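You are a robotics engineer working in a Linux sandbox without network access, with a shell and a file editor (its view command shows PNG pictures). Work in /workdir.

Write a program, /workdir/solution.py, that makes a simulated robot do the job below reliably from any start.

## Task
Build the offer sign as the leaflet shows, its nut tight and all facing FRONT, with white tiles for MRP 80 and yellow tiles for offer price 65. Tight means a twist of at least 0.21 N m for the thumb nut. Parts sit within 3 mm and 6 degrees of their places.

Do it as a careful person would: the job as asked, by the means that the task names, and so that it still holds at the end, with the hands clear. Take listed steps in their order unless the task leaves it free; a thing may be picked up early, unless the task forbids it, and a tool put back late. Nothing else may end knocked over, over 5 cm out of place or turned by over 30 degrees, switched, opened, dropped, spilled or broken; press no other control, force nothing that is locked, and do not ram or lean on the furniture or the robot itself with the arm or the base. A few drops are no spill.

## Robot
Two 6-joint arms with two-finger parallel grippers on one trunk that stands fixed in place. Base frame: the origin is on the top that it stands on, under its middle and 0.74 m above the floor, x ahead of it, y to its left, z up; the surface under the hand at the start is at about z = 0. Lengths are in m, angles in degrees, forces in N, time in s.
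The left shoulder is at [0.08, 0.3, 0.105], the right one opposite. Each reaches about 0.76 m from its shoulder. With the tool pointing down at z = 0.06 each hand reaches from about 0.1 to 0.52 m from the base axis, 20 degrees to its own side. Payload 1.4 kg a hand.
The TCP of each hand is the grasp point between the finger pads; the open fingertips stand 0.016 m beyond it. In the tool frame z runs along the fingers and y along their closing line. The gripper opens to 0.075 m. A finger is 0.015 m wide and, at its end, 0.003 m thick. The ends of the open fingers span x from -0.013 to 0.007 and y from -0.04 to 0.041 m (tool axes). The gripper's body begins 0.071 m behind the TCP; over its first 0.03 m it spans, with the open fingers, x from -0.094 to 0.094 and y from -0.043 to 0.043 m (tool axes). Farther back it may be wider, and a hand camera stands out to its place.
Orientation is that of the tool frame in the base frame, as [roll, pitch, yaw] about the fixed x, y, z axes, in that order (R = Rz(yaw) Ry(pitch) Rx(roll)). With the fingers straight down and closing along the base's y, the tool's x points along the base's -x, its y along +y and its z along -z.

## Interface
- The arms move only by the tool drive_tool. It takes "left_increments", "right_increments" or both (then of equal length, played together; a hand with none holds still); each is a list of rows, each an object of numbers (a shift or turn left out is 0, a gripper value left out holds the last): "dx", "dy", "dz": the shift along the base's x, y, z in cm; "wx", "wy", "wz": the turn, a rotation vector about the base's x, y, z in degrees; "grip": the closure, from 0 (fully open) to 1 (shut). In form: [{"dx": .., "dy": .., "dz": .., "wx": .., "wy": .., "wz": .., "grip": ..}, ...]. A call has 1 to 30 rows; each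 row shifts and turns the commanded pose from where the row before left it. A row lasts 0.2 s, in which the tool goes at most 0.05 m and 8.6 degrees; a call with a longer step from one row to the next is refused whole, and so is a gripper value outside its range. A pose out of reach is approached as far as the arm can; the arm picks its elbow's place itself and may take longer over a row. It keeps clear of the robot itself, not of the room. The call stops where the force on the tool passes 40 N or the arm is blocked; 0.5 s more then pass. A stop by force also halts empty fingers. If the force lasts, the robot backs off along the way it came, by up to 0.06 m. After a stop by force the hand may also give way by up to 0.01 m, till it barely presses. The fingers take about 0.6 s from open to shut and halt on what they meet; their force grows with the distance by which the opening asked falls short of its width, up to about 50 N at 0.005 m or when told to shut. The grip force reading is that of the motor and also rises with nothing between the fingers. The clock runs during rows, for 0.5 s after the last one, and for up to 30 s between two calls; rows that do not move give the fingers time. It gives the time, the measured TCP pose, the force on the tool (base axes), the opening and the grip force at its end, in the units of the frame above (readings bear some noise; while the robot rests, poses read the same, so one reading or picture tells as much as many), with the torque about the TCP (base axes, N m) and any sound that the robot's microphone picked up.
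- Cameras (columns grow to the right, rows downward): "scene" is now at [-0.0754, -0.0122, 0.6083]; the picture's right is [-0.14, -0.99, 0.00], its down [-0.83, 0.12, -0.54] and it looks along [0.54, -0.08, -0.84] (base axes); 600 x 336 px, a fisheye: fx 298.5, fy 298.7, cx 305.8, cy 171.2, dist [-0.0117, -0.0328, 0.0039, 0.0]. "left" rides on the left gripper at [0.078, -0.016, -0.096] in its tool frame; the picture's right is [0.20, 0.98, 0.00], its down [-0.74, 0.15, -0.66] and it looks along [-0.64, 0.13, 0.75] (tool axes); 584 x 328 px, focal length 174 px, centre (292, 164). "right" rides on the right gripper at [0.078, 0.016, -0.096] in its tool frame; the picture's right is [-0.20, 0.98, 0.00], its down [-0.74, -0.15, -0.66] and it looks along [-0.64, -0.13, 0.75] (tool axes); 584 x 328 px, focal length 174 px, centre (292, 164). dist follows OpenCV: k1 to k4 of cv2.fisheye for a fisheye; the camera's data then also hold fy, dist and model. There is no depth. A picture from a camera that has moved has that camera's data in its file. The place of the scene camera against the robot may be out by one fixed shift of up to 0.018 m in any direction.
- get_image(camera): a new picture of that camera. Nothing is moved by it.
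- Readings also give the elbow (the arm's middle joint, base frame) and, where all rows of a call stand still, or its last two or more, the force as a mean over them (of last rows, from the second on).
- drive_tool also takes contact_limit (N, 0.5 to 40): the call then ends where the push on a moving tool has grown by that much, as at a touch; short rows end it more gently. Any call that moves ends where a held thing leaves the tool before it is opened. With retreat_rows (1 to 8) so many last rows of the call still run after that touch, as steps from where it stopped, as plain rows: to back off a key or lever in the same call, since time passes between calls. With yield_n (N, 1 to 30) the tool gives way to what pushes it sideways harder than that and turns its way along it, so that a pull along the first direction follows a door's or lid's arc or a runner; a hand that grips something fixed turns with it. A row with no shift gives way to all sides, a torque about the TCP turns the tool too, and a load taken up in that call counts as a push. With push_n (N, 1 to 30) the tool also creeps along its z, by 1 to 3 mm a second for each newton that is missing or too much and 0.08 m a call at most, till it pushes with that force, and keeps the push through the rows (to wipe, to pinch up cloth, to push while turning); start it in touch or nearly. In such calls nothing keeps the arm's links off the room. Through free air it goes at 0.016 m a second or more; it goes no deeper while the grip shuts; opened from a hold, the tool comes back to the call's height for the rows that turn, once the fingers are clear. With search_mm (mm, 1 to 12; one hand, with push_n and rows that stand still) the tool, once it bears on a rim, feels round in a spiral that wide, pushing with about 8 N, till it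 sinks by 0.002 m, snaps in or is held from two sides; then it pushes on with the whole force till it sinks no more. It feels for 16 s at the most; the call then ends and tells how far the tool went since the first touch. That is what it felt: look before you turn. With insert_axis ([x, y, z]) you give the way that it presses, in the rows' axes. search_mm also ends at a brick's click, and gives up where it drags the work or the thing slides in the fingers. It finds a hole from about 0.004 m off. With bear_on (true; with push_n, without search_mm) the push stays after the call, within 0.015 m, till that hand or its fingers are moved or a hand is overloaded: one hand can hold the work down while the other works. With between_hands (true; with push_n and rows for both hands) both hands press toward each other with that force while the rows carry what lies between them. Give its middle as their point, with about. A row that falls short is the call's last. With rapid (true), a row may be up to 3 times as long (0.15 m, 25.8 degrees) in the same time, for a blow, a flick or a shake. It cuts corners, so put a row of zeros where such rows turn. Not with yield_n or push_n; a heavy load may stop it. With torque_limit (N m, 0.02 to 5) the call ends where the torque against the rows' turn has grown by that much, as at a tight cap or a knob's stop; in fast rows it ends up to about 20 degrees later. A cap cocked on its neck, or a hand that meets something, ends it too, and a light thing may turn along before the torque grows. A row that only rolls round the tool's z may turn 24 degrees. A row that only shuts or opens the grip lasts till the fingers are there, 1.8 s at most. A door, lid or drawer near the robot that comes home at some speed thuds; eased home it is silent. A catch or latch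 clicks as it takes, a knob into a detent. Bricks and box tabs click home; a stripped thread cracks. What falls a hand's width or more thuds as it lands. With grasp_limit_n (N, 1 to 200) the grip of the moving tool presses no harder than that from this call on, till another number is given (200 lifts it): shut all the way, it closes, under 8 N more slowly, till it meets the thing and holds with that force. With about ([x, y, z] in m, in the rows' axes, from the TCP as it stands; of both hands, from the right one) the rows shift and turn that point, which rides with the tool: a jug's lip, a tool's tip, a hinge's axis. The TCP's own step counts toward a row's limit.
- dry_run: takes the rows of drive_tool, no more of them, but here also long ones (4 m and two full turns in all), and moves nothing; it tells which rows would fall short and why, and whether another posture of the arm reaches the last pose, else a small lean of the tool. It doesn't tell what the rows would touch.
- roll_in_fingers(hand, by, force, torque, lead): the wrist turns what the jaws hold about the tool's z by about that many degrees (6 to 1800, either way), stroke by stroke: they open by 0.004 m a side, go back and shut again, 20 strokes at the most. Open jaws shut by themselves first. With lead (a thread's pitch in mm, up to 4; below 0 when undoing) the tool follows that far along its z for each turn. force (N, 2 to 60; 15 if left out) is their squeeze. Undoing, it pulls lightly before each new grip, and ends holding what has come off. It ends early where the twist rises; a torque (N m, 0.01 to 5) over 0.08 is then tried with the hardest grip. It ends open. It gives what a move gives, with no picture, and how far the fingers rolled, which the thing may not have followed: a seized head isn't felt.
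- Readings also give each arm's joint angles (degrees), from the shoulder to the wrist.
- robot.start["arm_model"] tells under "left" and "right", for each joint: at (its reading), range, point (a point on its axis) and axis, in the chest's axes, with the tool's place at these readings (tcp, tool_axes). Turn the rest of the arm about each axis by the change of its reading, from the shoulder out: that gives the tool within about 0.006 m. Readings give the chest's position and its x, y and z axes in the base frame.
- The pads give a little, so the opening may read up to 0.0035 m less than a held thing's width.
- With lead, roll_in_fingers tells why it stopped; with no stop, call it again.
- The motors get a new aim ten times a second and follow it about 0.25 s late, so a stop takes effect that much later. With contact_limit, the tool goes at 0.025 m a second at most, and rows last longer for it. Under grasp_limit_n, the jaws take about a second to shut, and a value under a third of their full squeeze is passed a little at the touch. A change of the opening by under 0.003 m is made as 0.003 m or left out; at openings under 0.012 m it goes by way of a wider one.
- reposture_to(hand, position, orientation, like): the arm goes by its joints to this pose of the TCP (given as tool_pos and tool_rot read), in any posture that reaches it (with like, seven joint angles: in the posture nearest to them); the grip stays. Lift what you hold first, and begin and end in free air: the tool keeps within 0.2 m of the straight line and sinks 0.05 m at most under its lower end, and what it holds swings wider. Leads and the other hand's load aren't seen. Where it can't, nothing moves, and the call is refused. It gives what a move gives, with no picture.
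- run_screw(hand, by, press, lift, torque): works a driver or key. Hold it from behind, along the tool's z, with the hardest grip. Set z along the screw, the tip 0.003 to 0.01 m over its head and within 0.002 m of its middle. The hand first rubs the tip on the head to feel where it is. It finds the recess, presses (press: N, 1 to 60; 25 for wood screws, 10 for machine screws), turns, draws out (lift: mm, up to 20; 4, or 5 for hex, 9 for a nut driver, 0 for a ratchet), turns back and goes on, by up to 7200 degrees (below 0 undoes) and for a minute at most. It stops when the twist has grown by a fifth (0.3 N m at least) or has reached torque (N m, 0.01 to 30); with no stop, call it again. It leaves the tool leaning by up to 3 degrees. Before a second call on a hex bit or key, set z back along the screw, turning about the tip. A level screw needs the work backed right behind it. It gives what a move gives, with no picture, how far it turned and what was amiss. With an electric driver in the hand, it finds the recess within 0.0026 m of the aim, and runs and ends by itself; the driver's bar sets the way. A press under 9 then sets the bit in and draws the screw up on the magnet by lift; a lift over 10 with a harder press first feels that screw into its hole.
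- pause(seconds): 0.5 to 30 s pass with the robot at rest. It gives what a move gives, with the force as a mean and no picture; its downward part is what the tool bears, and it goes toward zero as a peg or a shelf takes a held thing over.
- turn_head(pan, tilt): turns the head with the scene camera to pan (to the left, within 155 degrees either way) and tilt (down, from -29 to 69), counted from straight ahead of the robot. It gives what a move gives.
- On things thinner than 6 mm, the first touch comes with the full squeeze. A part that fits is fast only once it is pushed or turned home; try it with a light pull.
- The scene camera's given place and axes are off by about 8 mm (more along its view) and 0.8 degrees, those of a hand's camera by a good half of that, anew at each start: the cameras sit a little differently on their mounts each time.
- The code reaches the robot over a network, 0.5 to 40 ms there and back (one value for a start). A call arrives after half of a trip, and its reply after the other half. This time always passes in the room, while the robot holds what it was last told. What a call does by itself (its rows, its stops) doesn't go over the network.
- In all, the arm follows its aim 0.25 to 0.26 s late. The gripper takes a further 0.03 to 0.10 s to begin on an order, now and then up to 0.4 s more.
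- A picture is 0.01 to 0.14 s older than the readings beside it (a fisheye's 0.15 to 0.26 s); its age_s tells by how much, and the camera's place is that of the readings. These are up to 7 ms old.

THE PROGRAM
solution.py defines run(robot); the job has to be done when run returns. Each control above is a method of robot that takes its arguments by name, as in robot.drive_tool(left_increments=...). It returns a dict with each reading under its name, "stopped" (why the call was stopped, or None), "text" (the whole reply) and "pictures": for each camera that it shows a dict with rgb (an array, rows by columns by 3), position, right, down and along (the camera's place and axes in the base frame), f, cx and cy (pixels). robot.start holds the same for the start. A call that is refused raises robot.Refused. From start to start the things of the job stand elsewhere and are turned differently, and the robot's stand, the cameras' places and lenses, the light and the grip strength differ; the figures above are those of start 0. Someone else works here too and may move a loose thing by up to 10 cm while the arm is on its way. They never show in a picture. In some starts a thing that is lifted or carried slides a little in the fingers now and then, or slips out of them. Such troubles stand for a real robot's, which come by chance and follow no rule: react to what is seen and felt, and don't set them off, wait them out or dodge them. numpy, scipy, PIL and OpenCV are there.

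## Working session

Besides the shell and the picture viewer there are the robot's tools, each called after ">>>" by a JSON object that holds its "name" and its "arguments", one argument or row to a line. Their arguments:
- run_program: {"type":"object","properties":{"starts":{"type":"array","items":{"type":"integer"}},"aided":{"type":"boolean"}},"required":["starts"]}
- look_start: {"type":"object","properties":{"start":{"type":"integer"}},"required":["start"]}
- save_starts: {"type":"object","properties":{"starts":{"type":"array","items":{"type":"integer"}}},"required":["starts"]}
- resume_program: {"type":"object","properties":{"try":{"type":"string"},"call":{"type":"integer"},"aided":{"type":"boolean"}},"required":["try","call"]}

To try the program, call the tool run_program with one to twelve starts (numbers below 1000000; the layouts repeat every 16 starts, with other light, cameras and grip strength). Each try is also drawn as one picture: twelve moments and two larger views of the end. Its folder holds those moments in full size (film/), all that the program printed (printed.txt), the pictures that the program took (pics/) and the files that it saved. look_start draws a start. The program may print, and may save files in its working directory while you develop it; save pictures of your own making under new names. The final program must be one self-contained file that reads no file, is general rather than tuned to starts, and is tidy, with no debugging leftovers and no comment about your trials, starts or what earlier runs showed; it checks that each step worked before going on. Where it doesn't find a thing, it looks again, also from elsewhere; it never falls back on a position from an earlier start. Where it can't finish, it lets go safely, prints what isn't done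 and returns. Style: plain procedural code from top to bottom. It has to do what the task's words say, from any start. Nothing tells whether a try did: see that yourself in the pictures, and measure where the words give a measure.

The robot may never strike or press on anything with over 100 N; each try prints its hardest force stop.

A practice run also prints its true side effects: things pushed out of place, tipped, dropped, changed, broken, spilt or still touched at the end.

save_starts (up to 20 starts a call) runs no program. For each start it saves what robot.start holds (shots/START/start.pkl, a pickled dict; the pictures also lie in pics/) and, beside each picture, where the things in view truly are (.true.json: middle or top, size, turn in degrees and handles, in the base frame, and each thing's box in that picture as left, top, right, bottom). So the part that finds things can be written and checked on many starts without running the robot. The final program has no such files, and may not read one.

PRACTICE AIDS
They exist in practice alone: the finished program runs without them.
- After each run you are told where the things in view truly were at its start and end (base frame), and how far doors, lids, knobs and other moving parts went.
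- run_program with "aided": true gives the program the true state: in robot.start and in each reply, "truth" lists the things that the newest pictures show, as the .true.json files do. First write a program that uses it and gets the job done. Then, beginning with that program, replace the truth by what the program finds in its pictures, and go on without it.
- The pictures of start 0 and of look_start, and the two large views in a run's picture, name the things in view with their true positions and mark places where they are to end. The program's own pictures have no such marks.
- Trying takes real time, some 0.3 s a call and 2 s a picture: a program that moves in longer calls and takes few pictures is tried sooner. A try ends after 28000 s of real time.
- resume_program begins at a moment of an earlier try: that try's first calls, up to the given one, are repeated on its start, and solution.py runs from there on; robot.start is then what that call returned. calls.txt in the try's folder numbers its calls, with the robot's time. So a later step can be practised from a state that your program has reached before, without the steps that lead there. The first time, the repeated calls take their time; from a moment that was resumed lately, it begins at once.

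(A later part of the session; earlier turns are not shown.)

```bash
cd /workdir; cat src/n_build.py
```

```text
from m_site import *
# ---------------------------------------------------------------- fitting a part into its seat

LINED_UP = {"rail": spread_of(0.35, 0.35, 1.2, 1.2, 1.2, 0.6), "header": spread_of(0.4, 0.4, 1.2, 1.2, 0.4, 0.15),
            "column": spread_of(0.35, 0.35, 1.2, 1.2, 1.2, 20), "nut": spread_of(0.35, 0.35, 1.2, 1.2, 1.2, 20),
            "white": spread_of(0.4, 0.4, 1.2, 1.2, 1.2, 1), "yellow": spread_of(0.4, 0.4, 1.2, 1.2, 1.2, 1)}
SLIDES = ((0.3, 0.3), (2, 3), (6, 10), (15, 25))  # of a part in the fingers: millimetres and degrees


def tips_of(name):
    """The points of a part that have to enter."""
    return np.outer((-LEG_X, LEG_X) if name == "header" else (0,), X)


def heights_over(s, name, pose):
    return apply(inverse(pose) @ pose_of(s, name), tips_of(name))[:, 2]


def shoulder_way(s, name):
    """Twist of a held part, in its own frame, for a turn of the shoulder."""
    thing = s.things[name]
    return adjoint(inverse(thing.pose)) @ joint_twists(thing.parent, s.arms[thing.parent].q)[:, 1]


def post_observer(s, name, mouth, depth, shunned):
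    """Brings the other hand's camera to where it sees the part and its seat across the holding hand's view.

    Lines of sight near the shunned ones count for little. Gives the cameras to work with.
    """
    hand = parent_of(s, name)
    along = sight_of(s, hand, mouth)
    points = PART_SKINS[s.things[name].kind]
    spots = np.vstack([apply(pose_of(s, name), points[::len(points) // 12 + 1]), apply(mouth, np.repeat(tips_of(name), 6, 0))])
    coming = [(label, raised(pose, height), solids) for label, pose, solids in hand_bodies(s, hand)
              for height in (0.05, -depth / 2, -depth - 0.015)]

    def across(sight):
        fresh = np.prod([ramp(sight @ old, 1.02, 0.8) for old in shunned], axis=0)
        return fresh * np.linalg.norm(np.cross(sight, along), axis=1) * from_aside(sight) * ramp(-sight[:, 2], 0, 0.45)

    if go_to_view(s, [OTHER[hand]], spots, across, coming) is None:
        return [hand]
    shunned.append(sight_of(s, OTHER[hand], mouth))
    return [hand, OTHER[hand]]


def sight_of(s, hand, pose):
    line = (pose - pose_of(s, hand + " camera"))[:3, 3]
    return line / np.linalg.norm(line)


def see_in_hand(s, name, parent, cameras, wanted, slides):
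    """Looks how a held part lies to its seat; gives the number of cameras that show it well.

    Till that is the number wanted, more and more slide in the fingers is allowed for.
    """
    for distance, angle in slides:
        allow_for_slide(s, name, distance, angle)
        fits = [look(s, camera).fits for camera in cameras]
        count = sum(fits_well(fit[name]) for fit in fits)
        if count >= wanted:
            break
    seats = [fit[parent] for fit in fits if fit[parent] is not None]
    if seats and max(fit.share for fit in seats) < 0.3:
        raise Setback(f"the {parent} isn't where it was")
    return count


def line_up(s, name, parent, mouth, cameras, wanted):
    """Sets the part just over the mouth, where a dip of the shoulder alone takes it in."""
    thing = s.things[name]

    def goal():
        way = shoulder_way(s, name)
        lowest = (way[2] + np.cross(way[3:], tips_of(name))[:, 2]).max()
        return pose_of(s, parent) @ mouth @ from_twist(0.003 * way / lowest)

    move_part(s, name, raised(goal(), 0.002), pace=0.5, rest=2)
    for attempt in range(4):
        settle(s, thing.parent, goal(), thing.pose, LINED_UP[thing.kind])
        wanted = see_in_hand(s, name, parent, cameras, wanted, SLIDES[:3])
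        if not wanted:
            raise Setback(f"the {name} can't be made out in the fingers")
        off = to_twist(inverse(goal()) @ pose_of(s, name))
        note("lined", name, off, s)
        if attempt and (np.abs(off) < 1.3 * LINED_UP[thing.kind]).all():
            return
    settle(s, thing.parent, goal(), thing.pose, LINED_UP[thing.kind])


def dip(s, name, mouth, depth):
    """Lowers a part by the shoulder alone: while the other joints stick, it keeps its line."""
    hand = parent_of(s, name)
    arm, sink = s.arms[hand], -(heights_over(s, name, mouth).mean() + depth) / shoulder_way(s, name)[2]
    shoulder = np.eye(6)[1] * (sink + arm.sticks[1, 1] - arm.sticks[:, 1].mean())
    drive(s, hand, [arm.q + arm.sticks.mean(0) + share * shoulder for share in (0.4, 0.6, 0.8, 1)], rest=3)
    note("dip", hand, inverse(mouth) @ pose_of(s, name), s)


def lower(s, name, mouth, depth):
    """Lets a part that has entered down till it is on its seat or catches."""
    while heights_over(s, name, mouth).max() > -depth + 0.0015:
        height = heights_over(s, name, mouth).mean()
        aim = max(height - (0.009 if height > -0.02 else 0.025), -depth - 0.003)
        move_part(s, name, raised(mouth, aim), pace=0.3, rest=3)
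        note("lower", parent_of(s, name), aim * 1e3, inverse(mouth) @ pose_of(s, name), s)
        if height - heights_over(s, name, mouth).mean() < max(0.3 * (height - aim), MM):
            return


def confirm(s, name, cameras):
    """Makes sure that a part shows where it has been put; if it doesn't, it counts as lost."""
    if any([fits_well(look(s, camera).fits[name]) for camera in cameras]):
        return
    for weigh in (from_aside, from_above):
        if fits_well(inspect(s, apply(pose_of(s, name), PART_SKINS[s.things[name].kind]), weigh).fits[name]):
            return
    forget(s, name)
    raise Setback(f"the {name} isn't where it was put")


def insert(s, name, parent, seat):
    """Takes a held part into its seat and lets go of it. Where it catches on the way, it is lined up there anew."""
    def mouth():
        return pose_of(s, parent) @ raised(seat, depth)

    hand, depth, ledge, shunned = parent_of(s, name), RIMS[parent] - seat[2, 3], 0.0, []
    park(s, OTHER[hand])
    carry_to(s, name, raised(mouth(), 0.018))
    see_in_hand(s, name, parent, [hand], 1, SLIDES[1:3])
    for attempt in range(6):
        if attempt % 3 == 0:
            cameras = post_observer(s, name, mouth(), depth, shunned)
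            count = see_in_hand(s, name, parent, cameras, 1, SLIDES[1:])
        if attempt == 0 and count < len(cameras) and name != "nut":
            cameras = post_observer(s, name, mouth(), depth, shunned)
            count = see_in_hand(s, name, parent, cameras, 1, SLIDES[1:])
        line_up(s, name, parent, raised(seat, depth + ledge), cameras, max(count, 1))
        checkpoint(s, f"{name[-3:].strip()}{attempt}".replace(" ", ""))
        dip(s, name, raised(mouth(), ledge), min(0.0055, depth + ledge))
        allow_for_slide(s, name, 1.5, 1.5)
        look(s, cameras[-1])
        if heights_over(s, name, mouth()).max() < ledge - 0.002:
            lower(s, name, mouth(), depth)
        heights = heights_over(s, name, mouth())
        if heights.max() < -depth + 0.003:
            break
        note("NOT IN", name, heights * 1e3)
        ledge = heights.max() if heights.max() < -0.008 and attempt % 3 < 2 else 0.0
        move_part(s, name, raised(pose_of(s, name), ledge + 0.007 - heights.min()), pace=0.3)
    else:
        raise Setback(f"the {name} doesn't go in")
    let_go(s, name, parent, seat, spread_of(0.5, 0.5, 2, 1.5, 0.7, 1.5 * (name not in ROUND)))
    loosen(s, "foot", spread_of(0.5, 0.5, 0, 0, 0, 0.4))
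    confirm(s, name, cameras[::-1])
    note("placed", name, inverse(seat) @ s.things[name].pose, s)


def is_seated(s, name, parent, seat):
    """The rail's turn about the rod is left to be set when the nut is on."""
    if parent_of(s, name) != parent:
        return False
    off = to_twist(inverse(seat) @ s.things[name].pose)
    return (np.abs(off) < spread_of(2.5, 2.5, 2.2, 5, 3, 3 if parent == "rail" else 360)).all()


def clear_the_way(s, steps):
    """Gets the foot, and the parts of the next two steps, to where they can be worked with."""
    if parent_of(s, "rail") != "foot" and not foot_is_placed(s):
        locate(s, *LOOSE)
        if not s.rail_checked:
            check_rail_front(s)
            park(s, *HANDS)
        place_foot(s, steps)
    for k, (name, parent, seat) in enumerate(steps[:2]):
        if parent_of(s, name) == "table" and name in LOOSE:
            if name == "rail" and not s.rail_checked:
                check_rail_front(s)
            later = as_built(s, pose_of(s, "foot"), steps[:k])
            if needs_detour(later, name, station(later, parent, seat)):
                set_aside(s, name, later, station(later, parent, seat))
                locate(s, name)


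def mount(s, steps):
    """Does the first of the steps: fetches the part and seats it."""
    name, parent, seat = steps[0]
    if parent_of(s, name) not in HANDS:
        locate(s, "foot", name)
        if is_seated(s, name, parent, seat):
            return
        clear_the_way(s, steps)
        carry = best_carry(s, name, station_of(s, name), station(s, parent, seat))
        if carry is None:
            raise Setback(f"no hand can take the {name} to its seat")
        pick(s, name, carry)
    insert(s, name, parent, seat)
    if not is_seated(s, name, parent, seat):
        raise Setback(f"the {name} doesn't sit right")


# ---------------------------------------------------------------- the nut

NUT_PITCH = 0.00125
SNUG, TIGHT = 0.22, 0.52  # readings of the twist; about 0.1 N m of them is the wrist's own friction
SQUARE = 1.2 * DEG  # the most by which the rail may be turned against the foot


def fingertip_height(s, hand):
    tips = FINGER_TIP + [0, s.arms[hand].width / 2, 0]
    return apply(pose_of(s, hand), np.vstack([tips, tips * [1, -1, 1]]))[:, 2].min()


def reach_for_nut(s):
    """Brings the open fingers round the nut on the rod; gives the hand, and the sag that it has to allow for."""
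    nut = pose_of(s, "nut")
    approach(s, "nut", screwing_hand(nut), inverse(nut) @ screwing_poses(nut, STROKE), 0.04, HOLDS["nut"].opening)
    return SimpleNamespace(hand=screwing_hand(nut), sag=0.0)


def turn_nut(s, grip, angles, force, limit):
    """One stroke through the angles, with the fingertips clear of the rail; tells whether the twist reached the limit."""
    def way(start, end):
        steps = np.linspace(start, end, int(abs(end - start) / (6 * DEG)) + 2)[1:]
        return within_reach(s, hand, screwing_poses(raised(pose_of(s, "nut"), grip.sag), steps))

    hand, nut = grip.hand, s.things["nut"]
    follow_freely(s, hand, way(-s.arms[hand].q[5], angles[0]))
    for _ in range(3):
        low = pose_of(s, "nut")[2, 3] + FINGERTIP_RISE - fingertip_height(s, hand)
        grip.sag += 0.7 * low
        if abs(low) > 0.0015:
            follow(s, hand, way(angles[0], angles[0]), rest=2)
        else:
            break
    grasp(s, "nut", hand, force)
    for start, end in zip(angles, angles[1:]):
        follow(s, hand, way(start, end), rest=2)
        twist = abs(s.reading[hand + "_ft_torque"][2])
        if twist > limit:
            break
    note("stroke", hand, end / DEG, twist, s, (fingertip_height(s, hand) - pose_of(s, "nut")[2, 3]) * 1e3, grip.sag * 1e3)
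    nut.pose[2, 3] = max(nut.pose[2, 3] + NUT_PITCH * (end - angles[0]) / (2 * np.pi), NUT_SEAT)
    relax(s, hand)
    set_opening(s, hand, 0.046)
    return twist > limit


def find_rail_turn(s):
    """Seeks the rail at all angles to which the nut may have dragged it, and enters it there."""
    park(s, *HANDS)
    pic, yaws = look(s, "scene"), yaw_of(s.things["rail"].pose) + np.arange(-130, 46) * DEG
    points = apply(turn(2, yaws), face_points(np.linspace(-0.13, 0.13, 27), 0, NUT_SEAT - 0.004))
    red = sample(pic.maps[..., RED], project(pic, apply(relative(s, "foot", pic.camera)[0], points))).mean(1)
    yaw = yaws[ndimage.uniform_filter1d(red, 15).argmax()]
    enter(s, "rail", "foot", shift(0, 0, RAIL_SEAT) @ turn(2, yaw), spread_of(0.5, 0.5, 0.3, 0.3, 0.3, 3))
    note("rail turn", yaw / DEG, red.max())
    if not fits_well(fit_picture(s, pic, ["rail"])["rail"]):
        raise Setback("the rail can't be made out on the rod")


def leave_nut(s, grip):
    """Draws the hand up, and looks how high the nut sits and how the rail is turned."""
    enter(s, "nut", "foot", s.things["nut"].pose, spread_of(0.2, 0.2, 2, 0.3, 0.3, 0))
    loosen(s, "foot", spread_of(1, 1, 0, 0, 0, 1.5))
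    loosen(s, "rail", spread_of(0, 0, 0, 0, 0, 2))
    line_to(s, grip.hand, raised(pose_of(s, grip.hand), 0.035), pace=0.6, rest=2)
    if in_doubt("rail", look(s, grip.hand).fits["rail"]):
        find_rail_turn(s)
    inspect(s, apply(pose_of(s, "nut"), PART_SKINS["nut"]), from_aside)
    note("nut", "nut", s.things["nut"].pose, s.things["rail"].pose, s)


def rail_is_square(s):
    return abs(yaw_of(s.things["rail"].pose)) < SQUARE


def square_rail(s):
    """Turns the rail about the rod to face the foot's front, having slackened the nut."""
    if s.things["nut"].pose[2, 3] < NUT_SEAT + 0.002:
        grip, s.nut_snug = reach_for_nut(s), False
        turn_nut(s, grip, np.array([-STROKE, STROKE]), 200, np.inf)
        leave_nut(s, grip)
    for _ in range(5):
        if rail_is_square(s):
            return
        hand, end = take_for_drag(s, "rail", pose_of(s, "rail") @ turn(2, -yaw_of(s.things["rail"].pose)))
        hold = relative(s, hand, "rail")[0]
        follow(s, hand, within_reach(s, hand, level_path(pose_of(s, "rail"), end)[1:] @ hold), pace=0.3, rest=2)
        settle(s, hand, end, inverse(hold), spread_of(1, 1, 2, 2, 2, 0.4))
        let_go_of_rail(s)
        look(s, hand)
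        note("squared", "rail", s.things["rail"].pose, s)
    raise Setback("the rail doesn't get square")


def let_go_of_rail(s):
    yaw = yaw_of(relative(s, "rail", "foot")[0])
    let_go(s, "rail", "foot", shift(0, 0, RAIL_SEAT) @ turn(2, yaw), spread_of(0.5, 0.5, 0.3, 0.3, 0.3, 3))


def tighten_nut(s):
    """Runs the nut down in a light grip, then draws it tight in the hardest one."""
    if not rail_is_square(s):
        square_rail(s)
    grip = reach_for_nut(s)
    for _ in range(22):
        s.nut_snug = s.nut_snug or turn_nut(s, grip, np.linspace(STROKE, -STROKE, 4), 20, SNUG)
    tight = any(turn_nut(s, grip, np.arange(40, -41, -4) * DEG, 200, TIGHT) for _ in range(3))
    leave_nut(s, grip)
    if not tight or s.things["nut"].pose[2, 3] > NUT_SEAT + 0.002:
        s.nut_snug = False
        raise Setback("the nut isn't tight on the rail")
    if not rail_is_square(s):
        raise Setback("the rail has turned with the nut")


# ---------------------------------------------------------------- the job

PRICES = [("white", "8"), ("white", "0"), ("yellow", "6"), ("yellow", "5")]


def recover(s):
    """Frees both hands from whatever they are at; a carried part stays in the fingers."""
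    for hand, arm in s.arms.items():
        if held_by(s, hand) == "foot":
            let_go_of_foot(s)
        if held_by(s, hand) == "rail" and parent_of(s, "nut") == "foot":
            let_go_of_rail(s)
        if not held_by(s, hand) and arm.width < 0.033:
            set_opening(s, hand, arm.width + 0.02)
        for _ in range(5):
            cramped = arm_room(s, hand, arm.q, arm.width, obstacles(s, HANDS), load_of(s, hand)) < 0.008
            if cramped and pose_of(s, hand)[2, 3] < 0.27:
                line_to(s, hand, raised(pose_of(s, hand), 0.03), pace=0.4)


def persist(s, action, *arguments):
    """Does an action, and after a setback does it again."""
    for attempt in range(5):
        try:
            if attempt:
                recover(s)
            return action(s, *arguments)
        except (Setback, s.robot.Refused) as setback:
            print(f"Setback: {setback}")
            note("SETBACK", setback)
    raise Setback(f"{action.__name__} failed")


def build(s):
    rouse(s)
    persist(s, survey)
    tiles = persist(s, read_tiles, PRICES)
    steps = [("column", "foot", shift(0, 0, FOOT_TOP)), ("rail", "foot", shift(0, 0, RAIL_SEAT)),
             ("nut", "foot", shift(0, 0, THREAD_START))]
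    steps += [(name, "rail", shift(x, 0, SLOT_FLOOR)) for name, x in zip(tiles, SLOT_X)]
    steps += [("header", "rail", shift(0, 0, SLOT_FLOOR))]
    for k, (name, _, _) in enumerate(steps):
        checkpoint(s, f"step{k}")
        persist(s, mount, steps[k:])
        if name == "nut":
            persist(s, tighten_nut)
    park(s, *HANDS)


def run(robot):
    s = dev_state(robot)
    try:
        build(s)
    except Setback as setback:
        print(f"Not done: {setback}")
```

```bash
cd /workdir; cat src/m_site.py; cat src/h_find.py
```

```text
from l_hold import *
# ---------------------------------------------------------------- where to build
# The arms reach over the rod only in a narrow ring, and only with the rail pointing roughly their way.

STROKE = 75 * DEG  # the nut is turned from this far to one side to as far to the other
FINGERTIP_RISE = 0.006  # over the nut's underside, while it is turned
NEAR_YAW = 4 * DEG


def level_path(start, end):
    move, angle = (end - start)[:2, 3], wrap(yaw_of(end) - yaw_of(start))
    t = np.linspace(0, 1, int(max(np.linalg.norm(move) / 0.02, abs(angle) / (10 * DEG))) + 2)
    return shift(t * move[0], t * move[1], 0) @ start @ turn(2, t * angle)


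def turned_like(pose, other):
    return shift(*np.moveaxis(pose[..., :3, 3], -1, 0)) @ turn(2, yaw_of(other))


def in_the_way(s, path, berth=0.012):
    skins = {name: apply(pose_of(s, name), PART_SKINS[name]) for name in LOOSE[1:] if parent_of(s, name) == "table"}
    return [name for name, points in skins.items()
            if depth_in(MODELS["foot"].solids[:1], apply(inverse(path), points * [1, 1, 0] + 0.01 * Z)).max() > -berth]


def keeps_clear(s, path):
    """Whether the foot, along this path, keeps off all that isn't to be moved."""
    room = clearance(s, obstacles(s, HANDS, PARTS[:2] + list(ROUND)), apply(path, PART_SKINS["foot"][::2]), floor=1).min(-1)
    return room.min() > min(0.012, room[0] - 0.002)


def as_built(s, site, steps):
    """A copy of the estimate with the foot at the site and the steps done."""
    things = {name: SimpleNamespace(**vars(thing)) for name, thing in s.things.items()}
    things["foot"].pose = site
    for name, parent, seat in steps:
        things[name].parent, things[name].pose = parent, seat
    return SimpleNamespace(**{**vars(s), "things": things})


def screwing_hand(site):
    return min(HANDS, key=lambda hand: np.linalg.norm((site - BASE[hand])[:2, 3]))


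def screwing_poses(nut, angles):
    """Tool poses round the nut, at these angles from the arm's own plane."""
    outward = (nut - BASE[screwing_hand(nut)])[:2, 3]
    return shift(*nut[:3, 3] + (FINGERTIP_RISE + 0.016) * Z) @ turn(2, np.arctan2(outward[1], outward[0]) + angles) @ DOWN


def screwing_margin(s, site):
    hand, strokes = screwing_hand(site), screwing_poses(raised(site, THREAD_START), np.linspace(-STROKE, STROKE, 7))
    margin = joint_margin(motor_angles(s, hand, strokes)).min()
    if margin <= 0:
        return margin
    q = within_reach(s, hand, raised(strokes, np.array([[0], [0.04]])))
    return min(margin, arm_room(s, hand, q, HOLDS["nut"].opening, obstacles(s, HANDS, LOOSE)).min() / 0.015 - 0.4)


def carry_cost(carry):
    return 4 * (1 - carry.margin) ** 2 + 0.2 * (carry.margin - carry.worth) if carry else np.inf


def building_cost(s, site, steps, blocking, budget):
    """What speaks against building at the site: tight margins and extra moves; infinite beyond the budget."""
    t, total = as_built(s, site, steps), 0.0
    for name, parent, seat in reversed(steps):
        goal, cost = station(t, parent, seat), np.inf
        least = max(1 - np.sqrt(max(budget - total, 0) / 4), 0.1)
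        if name not in blocking:
            t.things[name] = s.things[name]
            cost = carry_cost(best_carry(t, name, station_of(t, name), goal, least))
        if name in LOOSE and cost > 0.8:
            cost = min(cost, carry_cost(best_carry(t, name, goal, goal, least)) + 0.6 * (name not in blocking))
        total += cost
        if total == np.inf:
            break
        if name in blocking:
            del t.things[name]
    return total


def choose_site(s, steps):
    """The pose of the foot at which the whole sign is built with least trouble."""
    start, count = pose_of(s, "foot"), 1200
    former = start if s.site is None else s.site
    bases = np.array([BASE[hand] for hand in HANDS])[s.random.integers(2, size=count)]
    sites = bases @ turn(2, s.random.uniform(-1.9, 1.9, count)) @ shift(s.random.uniform(0.18, 0.3, count), 0, -bases[:, 2, 3])
    sites = np.concatenate([[start, former, turned_like(former, start)], turned_like(sites[:250], start),
                            sites[250:] @ turn(2, s.random.uniform(-np.pi, np.pi, count - 250))])
    sign = as_built(s, np.eye(4), steps)
    points = np.vstack([apply(pose_of(sign, name), PART_SKINS[name][::3]) for name in ("foot", "rail", "header")])
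    rooms, options = clearance(s, obstacles(s, [], LOOSE), apply(sites, points), floor=1).min(-1), []
    for k in np.flatnonzero(rooms > np.r_[0.005, 0.012, 0.012, np.full(count, 0.018)]):
        path, margin = level_path(start, sites[k]), screwing_margin(s, sites[k])
        if margin > 0 and keeps_clear(s, path):
            angle = abs(wrap(yaw_of(sites[k]) - yaw_of(start)))
            blocking = in_the_way(s, path, 0.012 + 0.015 * (angle > DEG)) if k else []
            effort = (0.4 + 2 * np.linalg.norm((sites[k] - start)[:2, 3])) * (k > 0) + (0.4 + 0.5 * angle) * (angle > DEG)
            options.append((effort + 0.6 * len(blocking) + 3 * (1 - margin) ** 2, k, blocking))
    best, best_cost = None, 14.0
    for effort, k, blocking in sorted(options):
        cost = effort + building_cost(s, sites[k], steps, blocking, best_cost - effort - 1) if effort + 1.3 < best_cost else np.inf
        if cost < best_cost:
            best, best_cost = sites[k], cost
            note("site", k, best, effort, cost, blocking)
    if best is None:
        raise Setback("there is no place to build the sign")
    return best


# ---------------------------------------------------------------- moving the foot
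# It is too heavy to carry. It is slid by its rod, and turned by a push near one end of a long edge.

FOOT_LIFT = 13.5  # newtons of the foot's weight that the hand takes while it slides
STIFFNESS = np.array([80, 80, 80, 10, 10, 10])  # of the joints, N m a radian
PUSH_X, PIVOT_X, EDGE_Y = 0.053, 0.07, 0.0546  # pushed at PUSH_X, the foot turns about a point on the other side
PUSH_GAP = 0.008


def push_table(end, edge):
    """Poses of the shut fingers just off that end of that long edge of the foot."""
    finger, holds, dislikes = FINGER_SKIN + [0, 0.002, 0], [], []
    points = np.vstack([finger, finger * [1, -1, 1], HAND_SKINS["left"], HAND_SKINS["right"]])
    for yaw in np.arange(24) * 15 * DEG:
        for lean in np.array([-24, -12, 0, 12, 24]) * DEG:
            hold = turn(2, yaw) @ turn(1, lean) @ DOWN
            hand = apply(hold, points)
            hand, hold = hand + (0.004 - hand[:, 2].min()) * Z, raised(hold, 0.004 - hand[:, 2].min())
            first = hand[np.argmin(edge * hand[:, 1] + 10 * np.maximum(hand[:, 2] - FOOT_TOP, 0))]
            move = np.array([end * PUSH_X, edge * (EDGE_Y + PUSH_GAP), first[2]]) - first
            if np.linalg.norm((hand + move)[:, :2], axis=1).min() > 0.03:
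                holds.append([shift(*move) @ hold])
                dislikes.append(0.5 * abs(lean))
    return SimpleNamespace(width=0.004, opening=0.004, holds=np.array(holds), dislike=np.array(dislikes),
                           hover=np.full(len(holds), 0.05))


PUSH_HOLDS = {(end, edge): push_table(end, edge) for end in (-1, 1) for edge in (-1, 1)}


def force_lead(hand, q, force):
    """By how much the joints' command has to lead them for the tool to exert the force."""
    return force @ forward(hand, q)[:3, :3] @ joint_twists(hand, q)[:3] / STIFFNESS


def pressing_aim(s, hand, pose, force):
    arm, q = s.arms[hand], motor_angles(s, hand, pose)
    if np.isnan(q).any():
        raise Setback("a pose is out of reach")
    lead = arm.sticks.mean(0) + np.diff(arm.sticks, axis=0)[0] / 2 * np.clip((q - arm.q) / (0.5 * DEG), -1, 1)
    return q + lead + force_lead(hand, q, force)


def ease_off(s, hand):
    arm = s.arms[hand]
    drive(s, hand, [arm.aim + share * (arm.q + arm.sticks.mean(0) - arm.aim) for share in (0.25, 0.5, 0.75)], pace=0.25)


def best_drag(s, name, kind, path, force=np.zeros(3)):
    """The hand and the hold with most margin all along the path; None if there is none.

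    The force, in the part's frame, is what the hand will have to exert.
    """
    bodies, options = obstacles(s, HANDS, [name] + riders_of(s, name)), []
    for hand in HANDS:
        q = motor_angles(s, hand, path[:, None] @ kind.holds[:, 0])
        margins = joint_margin(q).min(0)
        dislike = kind.dislike + np.nan_to_num(np.abs(q[..., 4:]) @ [0.3, 0.06]).max(0)
        dislike = dislike + np.linalg.norm((path - BASE[hand])[:, :2, 3], axis=1).max() * 2
        rows = np.argsort(dislike - margins)[:30]
        rooms = [clear_margin(s, hand, name, station(s, "table", pose), kind, (rows, 0), bodies)
                 for pose in path[[0, len(path) // 2, -1]]]
        for row, margin in zip(rows, np.minimum(margins[rows], np.min(rooms, 0))):
            if margin > 0.3 and joint_room(q[-1, row] + force_lead(hand, q[-1, row], path[-1, :3, :3] @ force)) > 0:
                options.append(SimpleNamespace(worth=margin - dislike[row], hand=hand, kind=kind, path=path, force=force,
                                               hold=kind.holds[row, 0], hover=kind.hover[row]))
    return max(options, key=lambda drag: drag.worth, default=None)


def take_for_drag(s, name, goal):
    """Grips a part that is to be moved level toward the goal; gives the hand and how far this one hold will do."""
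    path = level_path(pose_of(s, name), goal)
    while (drag := best_drag(s, name, DRAG_HOLDS[name], path)) is None:
        if len(path) < 4:
            raise Setback(f"no hand can shift the {name}")
        path = path[:len(path) * 2 // 3]
    note("SLIDE", drag.hand, drag.hold @ DOWN, path[-1])
    approach(s, name, drag.hand, drag.hold, drag.hover, drag.kind.opening)
    grasp(s, name, drag.hand)
    hand_over(s, name, drag.hand)
    return drag.hand, path[-1]


def let_go_of_foot(s):
    let_go(s, "foot", "table", on_table(pose_of(s, "foot")), spread_of(4, 4, 0.1, 0.05, 0.05, 8))


def slide_foot(s, goal):
    """Takes most of the foot's weight by its rod and slides it toward the goal."""
    hand, end = take_for_drag(s, "foot", goal)
    hold, lag, path = relative(s, hand, "foot")[0], np.zeros(3), level_path(pose_of(s, "foot"), end)
    drive(s, hand, [pressing_aim(s, hand, path[0] @ hold, share * FOOT_LIFT * Z) for share in (0.3, 0.6, 0.8, 1)], pace=0.25)
    for k in [*range(1, len(path) - 1), -1, -1, -1, -1]:
        drive(s, hand, [pressing_aim(s, hand, shift(*lag) @ path[k] @ hold, FOOT_LIFT * Z)], pace=0.25)
        lag += 0.5 * (path[k] - pose_of(s, "foot"))[:3, 3] * [1, 1, 0]
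        note("slid", hand, s, k, inverse(path[k]) @ pose_of(s, "foot"), lag * 1e3)
        if np.linalg.norm(lag) > 0.03 or k < 0 and not differs(pose_of(s, "foot"), end, 0.004, 2 * DEG):
            break
    ease_off(s, hand)
    let_go_of_foot(s)
    look(s, hand)
    note("foot", "foot", s, inverse(end) @ pose_of(s, "foot"))


def best_push(s, angle):
    """The push that turns the foot by the angle, or part of it, with least in its way; None if there is none."""
    start, options = pose_of(s, "foot"), []
    for step in {np.clip(angle, -most, most) for most in (40 * DEG, 22 * DEG)}:
        for edge in (-1, 1):
            end = -edge * int(np.sign(angle))
            pivot = shift(-end * PIVOT_X, 0, 0)
            path = start @ pivot @ turn(2, np.linspace(0, step, 9)) @ inverse(pivot)
            if keeps_clear(s, path):
                blocking = in_the_way(s, path, 0.02)
                t = SimpleNamespace(**{**vars(s), "things": {k: v for k, v in s.things.items() if k not in blocking}})
                push = best_drag(t, "foot", PUSH_HOLDS[end, edge], path, -12.0 * edge * Y)
                if push is not None:
                    push.worth += 3 * abs(step) - 2 * len(blocking) - 10 * np.linalg.norm((path[-1] - s.site)[:2, 3])
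                    options.append((push, blocking))
    return max(options, key=lambda option: option[0].worth, default=(None, []))


def push_foot(s, push):
    """Leads the shut fingers along the arc of the pushed edge, pressing harder till the foot follows."""
    hand, inward, force = push.hand, push.force / np.linalg.norm(push.force), 0.0
    note("PUSH", hand, push.hold @ DOWN, inverse(push.path[0]) @ push.path[-1])
    approach(s, "foot", hand, push.hold, push.hover, push.kind.opening)
    path = pose_of(s, "foot") @ inverse(push.path[0]) @ push.path
    tools, done = path @ shift(*(PUSH_GAP + 0.002) * inward) @ push.hold, 0
    stride = np.linalg.norm((tools[1] - tools[0])[:3, 3])
    for _ in range(25):
        k = min(done + int(0.008 / stride) + 1, len(path) - 1)
        normal = path[k, :3, :3] @ inward
        drive(s, hand, [pressing_aim(s, hand, tools[k], force * normal)], pace=0.25, rest=2)
        behind = (tools - pose_of(s, hand))[:, :3, 3] @ normal
        done, force = np.abs(behind).argmin(), force + min(200 * behind[k], 2.5)
        note("pushed", hand, s, k, done, force, (tools[k] - pose_of(s, hand))[:3, 3] * 1e3)
        if behind[-1] < 0.0015 or force > 20:
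            break
    ease_off(s, hand)
    enter(s, "foot", "table", path[done], spread_of(8, 8, 0.1, 0.05, 0.05, 6))
    line_to(s, hand, raised(shift(*-0.008 * normal) @ pose_of(s, hand), 0.004), pace=0.5)
    line_to(s, hand, raised(pose_of(s, hand), 0.05), pace=0.6, rest=2)
    look(s, hand)
    note("foot", "foot", s, inverse(path[-1]) @ pose_of(s, "foot"))


def turning_spot(s):
    """The spot near the site with most room all round for turning the foot."""
    spots = shift(*np.mgrid[0.2:0.36:0.02, -0.26:0.27:0.02].reshape(2, -1), 0)
    circle = apply(turn(2, np.arange(24) * 15 * DEG), [0.15, 0, 0.01])
    room = clearance(s, obstacles(s, HANDS, LOOSE), apply(spots, circle), floor=1).min(-1)
    return spots[np.argmax(room - 0.03 * np.linalg.norm((spots - s.site)[:, :2, 3], axis=1))]


def clear_path(s, steps, blocking, path):
    """Sets the blocking parts aside, off this path of the foot and off its way on to the site."""
    yard = [("yard", pose, [cylinder(0.09, 0, 0.02)]) for pose in [*path, *level_path(path[-1], s.site)]]
    for k, (name, parent, seat) in enumerate(steps):
        if name in blocking:
            later = as_built(s, s.site, steps[:k])
            set_aside(s, name, later, station(later, parent, seat), yard)
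            locate(s, *LOOSE)


def place_foot(s, steps):
    """Chooses where to build and brings the foot there, a push or a slide at a time."""
    s.site = choose_site(s, steps)
    for _ in range(20):
        if foot_is_placed(s):
            return
        foot = pose_of(s, "foot")
        angle = wrap(yaw_of(s.site) - yaw_of(foot))
        push, blocking = best_push(s, angle) if abs(angle) > NEAR_YAW else (None, [])
        path = level_path(foot, turned_like(turning_spot(s) if abs(angle) > NEAR_YAW else s.site, foot))
        if push is None and not (differs(foot, path[-1], 0.008, 1) and keeps_clear(s, path)):
            break
        if push is None:
            blocking = in_the_way(s, path)
        if blocking:
            clear_path(s, steps, blocking, push.path if push else path)
        elif push:
            push_foot(s, push)
        else:
            slide_foot(s, path[-1])
        locate(s, *LOOSE)
        if not blocking and not differs(pose_of(s, "foot"), s.site, 1, 3 * NEAR_YAW):
            s.site = choose_site(s, steps)
    raise Setback("the foot stays short of its place")


def foot_is_placed(s):
    return s.site is not None and not differs(pose_of(s, "foot"), s.site, 0.008, NEAR_YAW)
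from g_fit import *
# ---------------------------------------------------------------- finding things on the table

CELL = 0.003
GRID = np.stack(np.meshgrid(np.arange(-0.06, 0.69, CELL), np.arange(-0.63, 0.63, CELL), indexing="ij"), -1)
TOPS = {"foot": FOOT_TOP, "rail": 0.026, "rack": RACK_TOP, "stand": STAND_TOP, "nut": 0.012, "column": COLUMN_HEIGHT}
LOOSE, ROUND = ("foot", "rail", "nut", "column"), ("nut", "column")
ON_TABLE = spread_of(6, 6, 0.1, 0.05, 0.05, 3)
IN_HOLDER = {"rack": spread_of(0.4, 0.4, 0.2, 1, 0.3, 0.7), "stand": spread_of(0.7, 0.7, 0.2, 2.5, 0.1, 0.3)}
LEAST_LIKENESS = {"nut": 0.72}


def pattern(name, x, y):
    """Where each material speaks for the part, or against it, in a view from above."""
    def within(width, depth, at_x=0.0, at_y=0.0):
        return 1.0 * ((np.abs(x - at_x) < width / 2) & (np.abs(y - at_y) < depth / 2))

    def between(inner, outer):
        return 1.0 * ((np.hypot(x, y) >= inner) & (np.hypot(x, y) < outer))

    if name == "foot":
        label = within(0.09, 0.02, 0, -0.038)
        return {DARK: 2 * within(0.158, 0.108) - within(0.19, 0.14) - label, YELLOW: 3 * label}
    if name == "rail":
        return {RED: 1.5 * within(0.276, 0.03) - 0.5 * within(0.31, 0.05)}
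    if name == "rack":
        return {WOOD: 1.6 * within(0.165, 0.115) - 0.6 * within(0.19, 0.14)}
    if name == "stand":
        return {WOOD: 1.5 * within(0.3, 0.04) - 0.5 * within(0.33, 0.06)}
    if name == "nut":
        return {DARK: between(0, 0.015) - 0.5 * between(0.02, 0.028)}
    return {PALE: between(0.006, 0.012) - 0.3 * between(0.016, 0.023), DARK: 6 * between(0, 0.0035) - between(0.007, 0.012)}


def top_view(pic, eye, bodies, height):
    """The material maps on a level plane, and where that plane shows."""
    points = apply(inverse(eye), np.concatenate([GRID, np.full(GRID.shape[:2] + (1,), height)], -1))
    pixels = project(pic, points)
    coarse = points[::2, ::2]
    shows = unhidden(pic, bodies, None, eye, coarse.reshape(-1, 3)).reshape(coarse.shape[:2])
    maps = np.concatenate([sample(pic.maps[..., :4], pixels), sample(pic.maps[..., 4:], pixels)], -1)
    return maps, np.kron(shows, np.ones((2, 2), bool))[:GRID.shape[0], :GRID.shape[1]]


def candidates(pic, eye, bodies, name, allowed):
    """The poses on the table at which the picture looks most like the part."""
    maps, shows = top_view(pic, eye, bodies, TOPS[name])
    half = 10 if name in ROUND else 56
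    spots = np.stack(np.meshgrid(*[np.arange(-half, half + 1) * CELL] * 2, [0], indexing="ij"), -1)[:, :, 0]
    yaws = [0] if name in ROUND else np.arange(0, 360 if name == "foot" else 180, 5) * DEG
    scores = np.zeros((len(yaws),) + GRID.shape[:2], np.float32)
    for score, yaw in zip(scores, yaws):
        local = apply(turn(2, -yaw), spots)
        for material, weights in pattern(name, local[..., 0], local[..., 1]).items():
            score += cv2.filter2D(maps[..., material] * shows, -1, weights, borderType=cv2.BORDER_CONSTANT)
    best, poses = scores.max(0) * allowed, []
    while len(poses) < (8 if name in ROUND else 3) and best.max() > 3:
        at = np.unravel_index(best.argmax(), best.shape)
        poses.append(shift(*GRID[at], 0) @ turn(2, yaws[scores[:, at[0], at[1]].argmax()]))
        best[np.linalg.norm(GRID - GRID[at], axis=-1) < 0.025] = 0
    return poses


def depth_in(solids, points):
    """How deep each point lies inside the solids; negative outside, by no more than its distance."""
    return np.max([-(points @ body.planes[:, :3].T + body.planes[:, 3]).max(-1) for body in solids], 0)


def find(s, pic, name, near=None):
    """The best fit of a part that stands on the table, anywhere or near a pose; None if the picture shows none."""
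    eye, part = pose_of(s, pic.camera), AS_FOUND[name]
    bodies = [body for body in all_bodies(s) if body[0] not in riders_of(s, name) + [name]]
    allowed = (np.abs(GRID - [0.33, 0]) < [0.29, 0.5]).all(-1)
    if near is not None:
        allowed &= np.linalg.norm(GRID - near[:2, 3], axis=-1) < 0.16
    spread, best, best_score = ON_TABLE * np.r_[np.ones(5), name not in ROUND], None, LEAST_LIKENESS.get(name, 0.5)
    rise = eye[2, :3] @ slope_of(s, pic.camera)[:3]
    height_spread = np.sqrt(rise @ s.cov @ rise)
    for pose in candidates(pic, eye, bodies, name, allowed):
        middle = pose[:3, 3] + 0.008 * Z
        if any(depth_in(solids, apply(inverse(place), middle)) > -0.008 for _, place, solids in bodies):
            continue
        for flip in (0, np.pi) if name == "rack" else (0,):
            view = inverse(eye) @ pose @ turn(2, flip)
            along_sight = np.r_[inverse(view)[:3, 3] / eye[2, 3] * height_spread, 0, 0, 0]
            fit = fit_part(pic, bodies, name, part, eye, view, np.diag(spread ** 2) + np.outer(along_sight, along_sight))
            if fits_well(fit) and likeness(pic, name, fit) > best_score:
                best, best_score = fit, likeness(pic, name, fit)
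    return best


def enter_found(s, pic, name, fit):
    pose = on_table(pose_of(s, pic.camera) @ fit.view)
    enter(s, name, "table", pose, spread_of(60, 60, 0.1, 0.05, 0.05, 20 * (name not in ROUND)))
    rough = np.linalg.inv(np.eye(6) + np.diag(spread_of(2, 2, 4, 2, 2, 1) ** 2) @ fit.weight)
    observe(s, name, pic.camera, fit.measured, fit.weight @ rough)
    if name == "rail":
        s.rail_checked = False
    if name == "stand" and pose[1, 1] < 0:
        turn_round(s, name)
    for rider, kind, place in RIDERS.get(name, ()):
        enter(s, rider, name, shift(*place), IN_HOLDER[name], kind)


def likeness(pic, name, fit):
    """How well a fit shows that the part is there; the column must also show its dark bore."""
    if name != "column":
        return fit.share * min(1, fit.found.sum() / 25)
    spokes = apply(turn(2, np.arange(12) * np.pi / 6), 0.009 * X)
    pixels = project(pic, apply(fit.view, np.vstack([np.zeros(3), spokes]) + COLUMN_HEIGHT * Z))
    light = sample(pic.rgb, pixels[None])[0].sum(1) / pic.table.sum()
    return fit.share * ramp(np.sort(light[1:])[1] - light[0], 0.1, 0.3)


def map_clutter(s, pic):
    """Distance field of all that stands about and is no part of the job: pale cards lean back, the rest is cartons."""
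    eye = pose_of(s, pic.camera)
    colours = cv2.GaussianBlur(pic.rgb, (0, 0), 1) / pic.table
    light = colours.mean(-1) + 1e-3
    blue, green = (colours[..., 2] - colours[..., 0]) / light, np.abs(colours[..., 1] / light - 1)
    tinted = (np.abs(blue) > 0.16) | (green > 0.07) | (light < 0.4)
    cards = (blue > 0.06) & (blue < 0.3) & (green < 0.04) & (light > 0.65)
    cards = ndimage.grey_closing(ndimage.binary_opening(cards, np.ones((4, 4))).astype(np.float32), 25)
    points = apply(inverse(eye), np.concatenate([GRID[::2, ::2], 0 * GRID[::2, ::2, :1]], -1))
    pixels = project(pic, points)
    tall = [body for body in all_bodies(s) if body[0] not in LOOSE or parent_of(s, body[0]) != "table"]
    shows, renewed = (ndimage.grey_erosion(unhidden(pic, bodies, None, eye, points.reshape(-1, 3)).reshape(points.shape[:2]), 5)
                      for bodies in (all_bodies(s), tall))
    taken = sample(np.maximum(ndimage.grey_closing(tinted.astype(np.float32), 3), cards), pixels) > 0.5
    taken = ndimage.grey_opening(taken & shows, 3)
    leaning = np.minimum(2.8 * 2 * CELL * (ndimage.distance_transform_edt(taken) + 0.5), 0.28)
    heights = taken * np.where(ndimage.binary_dilation(sample(cards, pixels) > 0.5, iterations=2), leaning, 0.09)
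    s.heights = np.where(renewed, heights, s.heights)
    s.clutter = 2 * CELL * (ndimage.distance_transform_edt(s.heights[..., None] <= np.arange(60) * 2 * CELL) - 0.5)
```

```bash
cd /workdir; cat src/f_filter.py; cat dev/hook.py; cat dev/n.sh; cat dev/util.py
```

```text
from e_pic import *
# ---------------------------------------------------------------- the estimate
# Each thing has a pose on a parent (the table, a hand or another thing) and six states: a twist in its own frame.

PARTS = ["foot", "rail", "rack", "stand", "header", "nut", "column"] + TILES
CAMERAS = ["scene camera", "left camera", "right camera"]
STATES = 2 * len(ARM_SPREAD) + 6 * len(PARTS + CAMERAS)


def spread_of(x, y, z, roll, pitch, yaw):
    """Standard deviations of a twist, from millimetres and degrees."""
    return np.array([x * MM, y * MM, z * MM, roll * DEG, pitch * DEG, yaw * DEG])


def read_pose(reading, hand):
    pose = shift(*reading[hand + "_tool_pos"])
    pose[:3, :3] = Rotation.from_euler("xyz", reading[hand + "_tool_rot"], degrees=True).as_matrix()
    return pose


def given_eye(picture):
    pose = shift(*picture["position"])
    pose[:3, :3] = Rotation.from_matrix(np.c_[picture["right"], picture["down"], picture["along"]]).as_matrix()
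    return pose


def new_state(robot):
    s = SimpleNamespace(robot=robot, reading=robot.start, arms={}, things={}, cov=np.zeros((STATES, STATES)),
                        random=np.random.default_rng(0), table={}, heights=0, clutter=None, last_seen={},
                        site=None, origin=None, rail_checked=False, nut_snug=False)
    for k, hand in enumerate(HANDS):
        pose, at = read_pose(robot.start, hand), slice(k * len(ARM_SPREAD), (k + 1) * len(ARM_SPREAD))
        q = backward(hand, pose)
        s.arms[hand] = SimpleNamespace(at=at, errors=ARM_MEAN.copy(), q=q, aim=q, slack=np.zeros(6),
                                       sticks=np.array([-STICTION, STICTION]),
                                       width=robot.start[hand + "_width"])
        s.cov[at, at] = np.diag(ARM_SPREAD ** 2)
        mount = inverse(pose) @ given_eye(robot.start["pictures"][hand])
        enter(s, hand + " camera", hand, mount, spread_of(5, 5, 5, 0.45, 0.45, 0.45))
    return s


def enter(s, name, parent, pose, spread, kind=None):
    """Puts a thing into the estimate and forgets what was known of it."""
    first = 2 * len(ARM_SPREAD) + 6 * (PARTS + CAMERAS).index(name)
    at = slice(first, first + 6)
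    s.things[name] = SimpleNamespace(at=at, parent=parent, pose=pose, model=MODELS.get(kind or name), kind=kind or name)
    s.cov[at], s.cov[:, at] = 0, 0
    s.cov[at, at] = np.diag(spread ** 2)


def loosen(s, name, spread, frame=np.eye(4)):
    """Allows for a small unseen move of a thing, in a frame that is given in its own."""
    root = adjoint(frame) * spread
    s.cov[s.things[name].at, s.things[name].at] += root @ root.T


def turn_round(s, name):
    """Takes the other side of a part for its front."""
    thing, signs = s.things[name], np.array([-1, -1, 1, -1, -1, 1])
    thing.pose = thing.pose @ turn(2, np.pi)
    s.cov[thing.at] *= signs[:, None]
    s.cov[:, thing.at] *= signs


def forget(s, name):
    s.last_seen[name] = pose_of(s, name)
    del s.things[name]


def parent_of(s, name):
    return s.things[name].parent if name in s.things else None


def held_by(s, hand):
    return next((name for name in PARTS if parent_of(s, name) == hand), None)


def riders_of(s, parent):
    """The parts that move with a hand or a part."""
    direct = [name for name in PARTS if parent_of(s, name) == parent]
    return direct + [name for rider in direct for name in riders_of(s, rider)]


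def pose_of(s, name):
    if name in HANDS:
        return true_pose(s, name, s.arms[name].q)
    return np.eye(4) if name == "table" else pose_of(s, s.things[name].parent) @ s.things[name].pose


def slope_of(s, name):
    """Twist of a hand or thing, in its own frame, for a change of each state."""
    slope = np.zeros((6, STATES))
    if name in HANDS:
        arm = s.arms[name]
        q = arm.q + joint_errors(name, arm, arm.q)
        twists = joint_twists(name, q)
        slope[:, arm.at] = np.hstack([adjoint(inverse(forward(name, q)) @ BASE[name]), twists,
                                      twists * weight_levers(name, arm.q), -twists * arm.slack, twists])
    elif name != "table":
        thing = s.things[name]
        slope = adjoint(inverse(thing.pose)) @ slope_of(s, thing.parent)
        slope[:, thing.at] += np.eye(6)
    return slope


def relative(s, name, seen_from):
    """Pose of one thing in another's frame, and its slope."""
    pose = inverse(pose_of(s, seen_from)) @ pose_of(s, name)
    return pose, slope_of(s, name) - adjoint(inverse(pose)) @ slope_of(s, seen_from)


def hand_over(s, name, parent):
    """Lets a thing ride on another parent from now on, where it is."""
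    thing = s.things[name]
    pose, slope = relative(s, name, parent)
    change = np.eye(STATES)
    change[thing.at] = slope
    s.cov = change @ s.cov @ change.T
    thing.pose, thing.parent = pose, parent


def nudge(s, change):
    for arm in s.arms.values():
        arm.errors = arm.errors + change[arm.at]
    for thing in s.things.values():
        thing.pose = thing.pose @ from_twist(change[thing.at])


def observe(s, name, seen_from, pose, weight, offset=np.eye(4)):
    """Takes in that a frame on the thing has this pose in another's frame, with the given information matrix."""
    values, vectors = np.linalg.eigh((weight + weight.T) / 2)
    root, total = (vectors * np.sqrt(np.maximum(values, 0))).T, np.zeros(STATES)
    for _ in range(2):
        now, slope = relative(s, name, seen_from)
        slope = root @ adjoint(inverse(offset)) @ slope
        gain = s.cov @ slope.T @ np.linalg.inv(slope @ s.cov @ slope.T + np.eye(6))
        change = gain @ (root @ to_twist(inverse(now @ offset) @ pose) + slope @ total) - total
        nudge(s, change)
        total += change
    s.cov -= gain @ slope @ s.cov
    s.cov = (s.cov + s.cov.T) / 2


def allow_for_move(s, hand, size):
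    """After a move the joints' play is another one, and their offsets are known a little less well."""
    arm = s.arms[hand]
    play, offsets = (np.arange(STATES)[arm.at][which] for which in (PLAY, OFFSET))
    arm.errors[PLAY] = 0
    s.cov[play], s.cov[:, play] = 0, 0
    s.cov[play, play] = (0.07 * DEG) ** 2
    s.cov[offsets, offsets] += (0.1 * DEG) ** 2 * size


def finger_offset(s, hand, side):
    return shift(0, side * s.arms[hand].width / 2, 0)


def hand_bodies(s, hand):
    """Name, pose and solids of each piece of an arm."""
    arm, tool = s.arms[hand], pose_of(s, hand)
    poses = base_error(hand, arm.errors) @ np.array(links(hand, arm.q + joint_errors(hand, arm, arm.q)))
    bodies = [(hand + " link", pose, solids) for pose, solids in zip(poses, LINK_SOLIDS)]
    bodies += [(f"{hand} finger {side}", tool @ finger_offset(s, hand, side), FINGERS[side].solids) for side in FINGERS]
    return bodies + [(hand + " body", tool, [BODY]), (hand + " camera", tool, CAMERA_SOLIDS[hand])]


def all_bodies(s):
    parts = [(name, pose_of(s, name), s.things[name].model.solids) for name in PARTS if name in s.things]
    return parts + hand_bodies(s, "left") + hand_bodies(s, "right") + MOUNTINGS
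# ---- development logging
import pickle, copy, time
np.set_printoptions(precision=2,suppress=True,linewidth=200)
TN={'sign foot':'foot','price rail':'rail','sign column':'column','thumb nut':'nut','header board':'header'}
for _k,_n in enumerate(['zero','three','eight','five','six','seven']): TN[_n+' tile']='tile %d'%_k
U=np.array([1e3,1e3,1e3,57.3,57.3,57.3])
def truth_poses(truth):
    out={}
    for t in truth or []:
        if t['name'] in TN:
            c=t['centre']; out[TN[t['name']]]=shift(c[0],c[1],c[2]-t['size'][2]/2)@turn(2,t['yaw']*DEG)
    return out
def freeze(s):
    st=copy.copy(s); st.robot=None; st.clutter=None; st.reading={a:b for a,b in st.reading.items() if a!='pictures'}
    st.things={a:SimpleNamespace(**{**vars(b),'model':None}) for a,b in st.things.items()}
    return pickle.dumps(st)
SPY=[None]
class Spy:
    def __init__(self,robot):
        self.robot=robot; self.start=robot.start; self.Refused=robot.Refused; self.n=0; self.s=None; self.truth={}; self.log=open('log.pkl','wb'); self.notes=open('notes.txt','w'); SPY[0]=self; self.t0=time.time()
    def __getattr__(self,name):
        def call(**k):
            state=freeze(self.s) if name=='get_image' and self.s is not None else None
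            r=getattr(self.robot,name)(**k); self.n+=1
            self.truth.update(truth_poses(r.get('truth')))
            rr=dict(r)
            if rr.get('pictures'): rr['pictures']={c:{**p,'rgb':cv2.imencode('.png',p['rgb'])[1]} for c,p in rr['pictures'].items()}
            pickle.dump(dict(n=self.n,name=name,args=k,reply=rr,state=state),self.log); self.log.flush()
            return r
        return call
def fitline(fits): return ' '.join(f"{n.replace('tile ','t')[:4]}:{f.share:.2f}{'' if fits_well(f) else '!'}" for n,f in fits.items() if f is not None)
def err(s,name):
    T=SPY[0] and SPY[0].truth.get(name)
    if T is None or name not in s.things: return None
    P=pose_of(s,name); return np.r_[(P[:3,3]-T[:3,3])*1e3,wrap(yaw_of(P)-yaw_of(T))/DEG*(name not in ROUND)].round(1)
def short(s,h):
    r=s.reading; return f"F={np.array(r.get(h+'_mean force',r[h+'_wrist_force'])).round(1)} T={r[h+'_ft_torque']} w={r[h+'_width']*1e3:.1f}"
def note(*a):
    out=[]
    if SPY[0] is None and not __import__('os').environ.get('V'): return
    for x in a:
        if isinstance(x,SimpleNamespace) and hasattr(x,'fits'): out.append('   look '+x.camera[:5]+' '+fitline(x.fits))
        elif isinstance(x,SimpleNamespace) and hasattr(x,'arms'):
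            if len(a)>1 and isinstance(a[1],str) and a[1] in PARTS: out.append(f'err {err(x,a[1])}')
            if len(a)>1 and isinstance(a[1],str) and a[1] in HANDS: out.append(short(x,a[1]))
        elif isinstance(x,np.ndarray) and x.shape==(6,): out.append(str((x*U).round(1)))
        elif isinstance(x,np.ndarray) and x.shape==(4,4): out.append(str((to_twist(x)*U).round(1)))
        elif isinstance(x,float): out.append(f'{x:.3g}')
        else: out.append(str(x))
    p=SPY[0]
    if p is None: print(*out)
    else: print(f'#{p.n} {time.time()-p.t0:.0f}s',*out,file=p.notes,flush=True)
def checkpoint(s,label):
    open(f'ck_{label}.pkl','wb').write(pickle.dumps((freeze(s),s.robot.n,s.robot.truth))); note('CHECKPOINT',label)
def thaw(data):
    s=pickle.loads(data)
    for t in s.things.values(): t.model=MODELS.get(t.kind)
    if np.ndim(s.heights): s.clutter=2*CELL*(ndimage.distance_transform_edt(s.heights[...,None]<=np.arange(60)*2*CELL)-0.5)
    return s
def restore(robot,run,label):
    import glob
    data,n,truth=pickle.load(open(glob.glob(f'/workdir/runs/{run}/ck_{label}.pkl')[0],'rb'))
    s=thaw(data); s.robot=Spy(robot); s.robot.n=n; s.robot.truth=truth; s.robot.s=s
    return s
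def dev_state(robot):
    robot=Spy(robot); s=new_state(robot); robot.s=s; return s
#!/bin/bash
# n.sh run start [from to]
f=$(ls -d /workdir/runs/0*$1_start$2)/notes.txt
if [ -z "$3" ]; then grep -v "look\|found\|read tile\|CHECK\|slid\|pushed\|stroke [a-z]* -75 0.[01]" $f | sed 's/  */ /g' | cut -c1-150
else awk -v a=$3 -v b=$4 '{n=substr($1,2)+0; if(n>=a&&n<=b)print}' $f | sed 's/  */ /g' | cut -c1-170; fi
import sys,pickle,time,glob,re,os
from mont import mont
_src=[re.sub(r'^from (?:[a-z]_\w+) import \*\n','',open(f).read(),flags=re.M) for f in sorted(glob.glob('/workdir/src/[a-z]_*.py'))+['/workdir/dev/hook.py']]
for _f,_t in zip(sorted(glob.glob('/workdir/src/[a-z]_*.py'))+['/workdir/dev/hook.py'],_src): exec(compile(('\n' if 'a_math' not in _f and 'hook' not in _f else '')+_t,_f,'exec'))
def overlay(pic,fits,scale=2):
    im=cv2.resize(pic.rgb.astype(np.uint8),None,fx=scale,fy=scale,interpolation=cv2.INTER_CUBIC)
    for n,f in fits.items():
        if f is None: continue
        ok=fits_well(f)
        for p,g in zip(f.edges.pixel,f.found):
            p=(p+0.5)*scale-0.5
            cv2.circle(im,(int(p[0]*16),int(p[1]*16)),max(16,scale*5),((0,255,255) if g else (0,0,255)) if ok else ((255,160,0) if g else (255,0,255)),-1,cv2.LINE_AA,4)
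    return im
def folder(run):
    run=str(run); a,_,b=run.partition('/')
    return sorted(glob.glob(f'/workdir/runs/{int(a):03d}_start{b or "*"}'))[0]
def load(run):
    f=open(folder(run)+'/log.pkl','rb'); L=[]
    while True:
        try: L.append(pickle.load(f))
        except (EOFError,pickle.UnpicklingError): return L
def picture(item):
    (c,p),=item['reply']['pictures'].items(); return c,{**p,'rgb':cv2.imdecode(p['rgb'],1)}
def state(item): return thaw(item['state'])
def ck(run,label): return thaw(pickle.load(open(folder(run)+f'/ck_{label}.pkl','rb'))[0])
```

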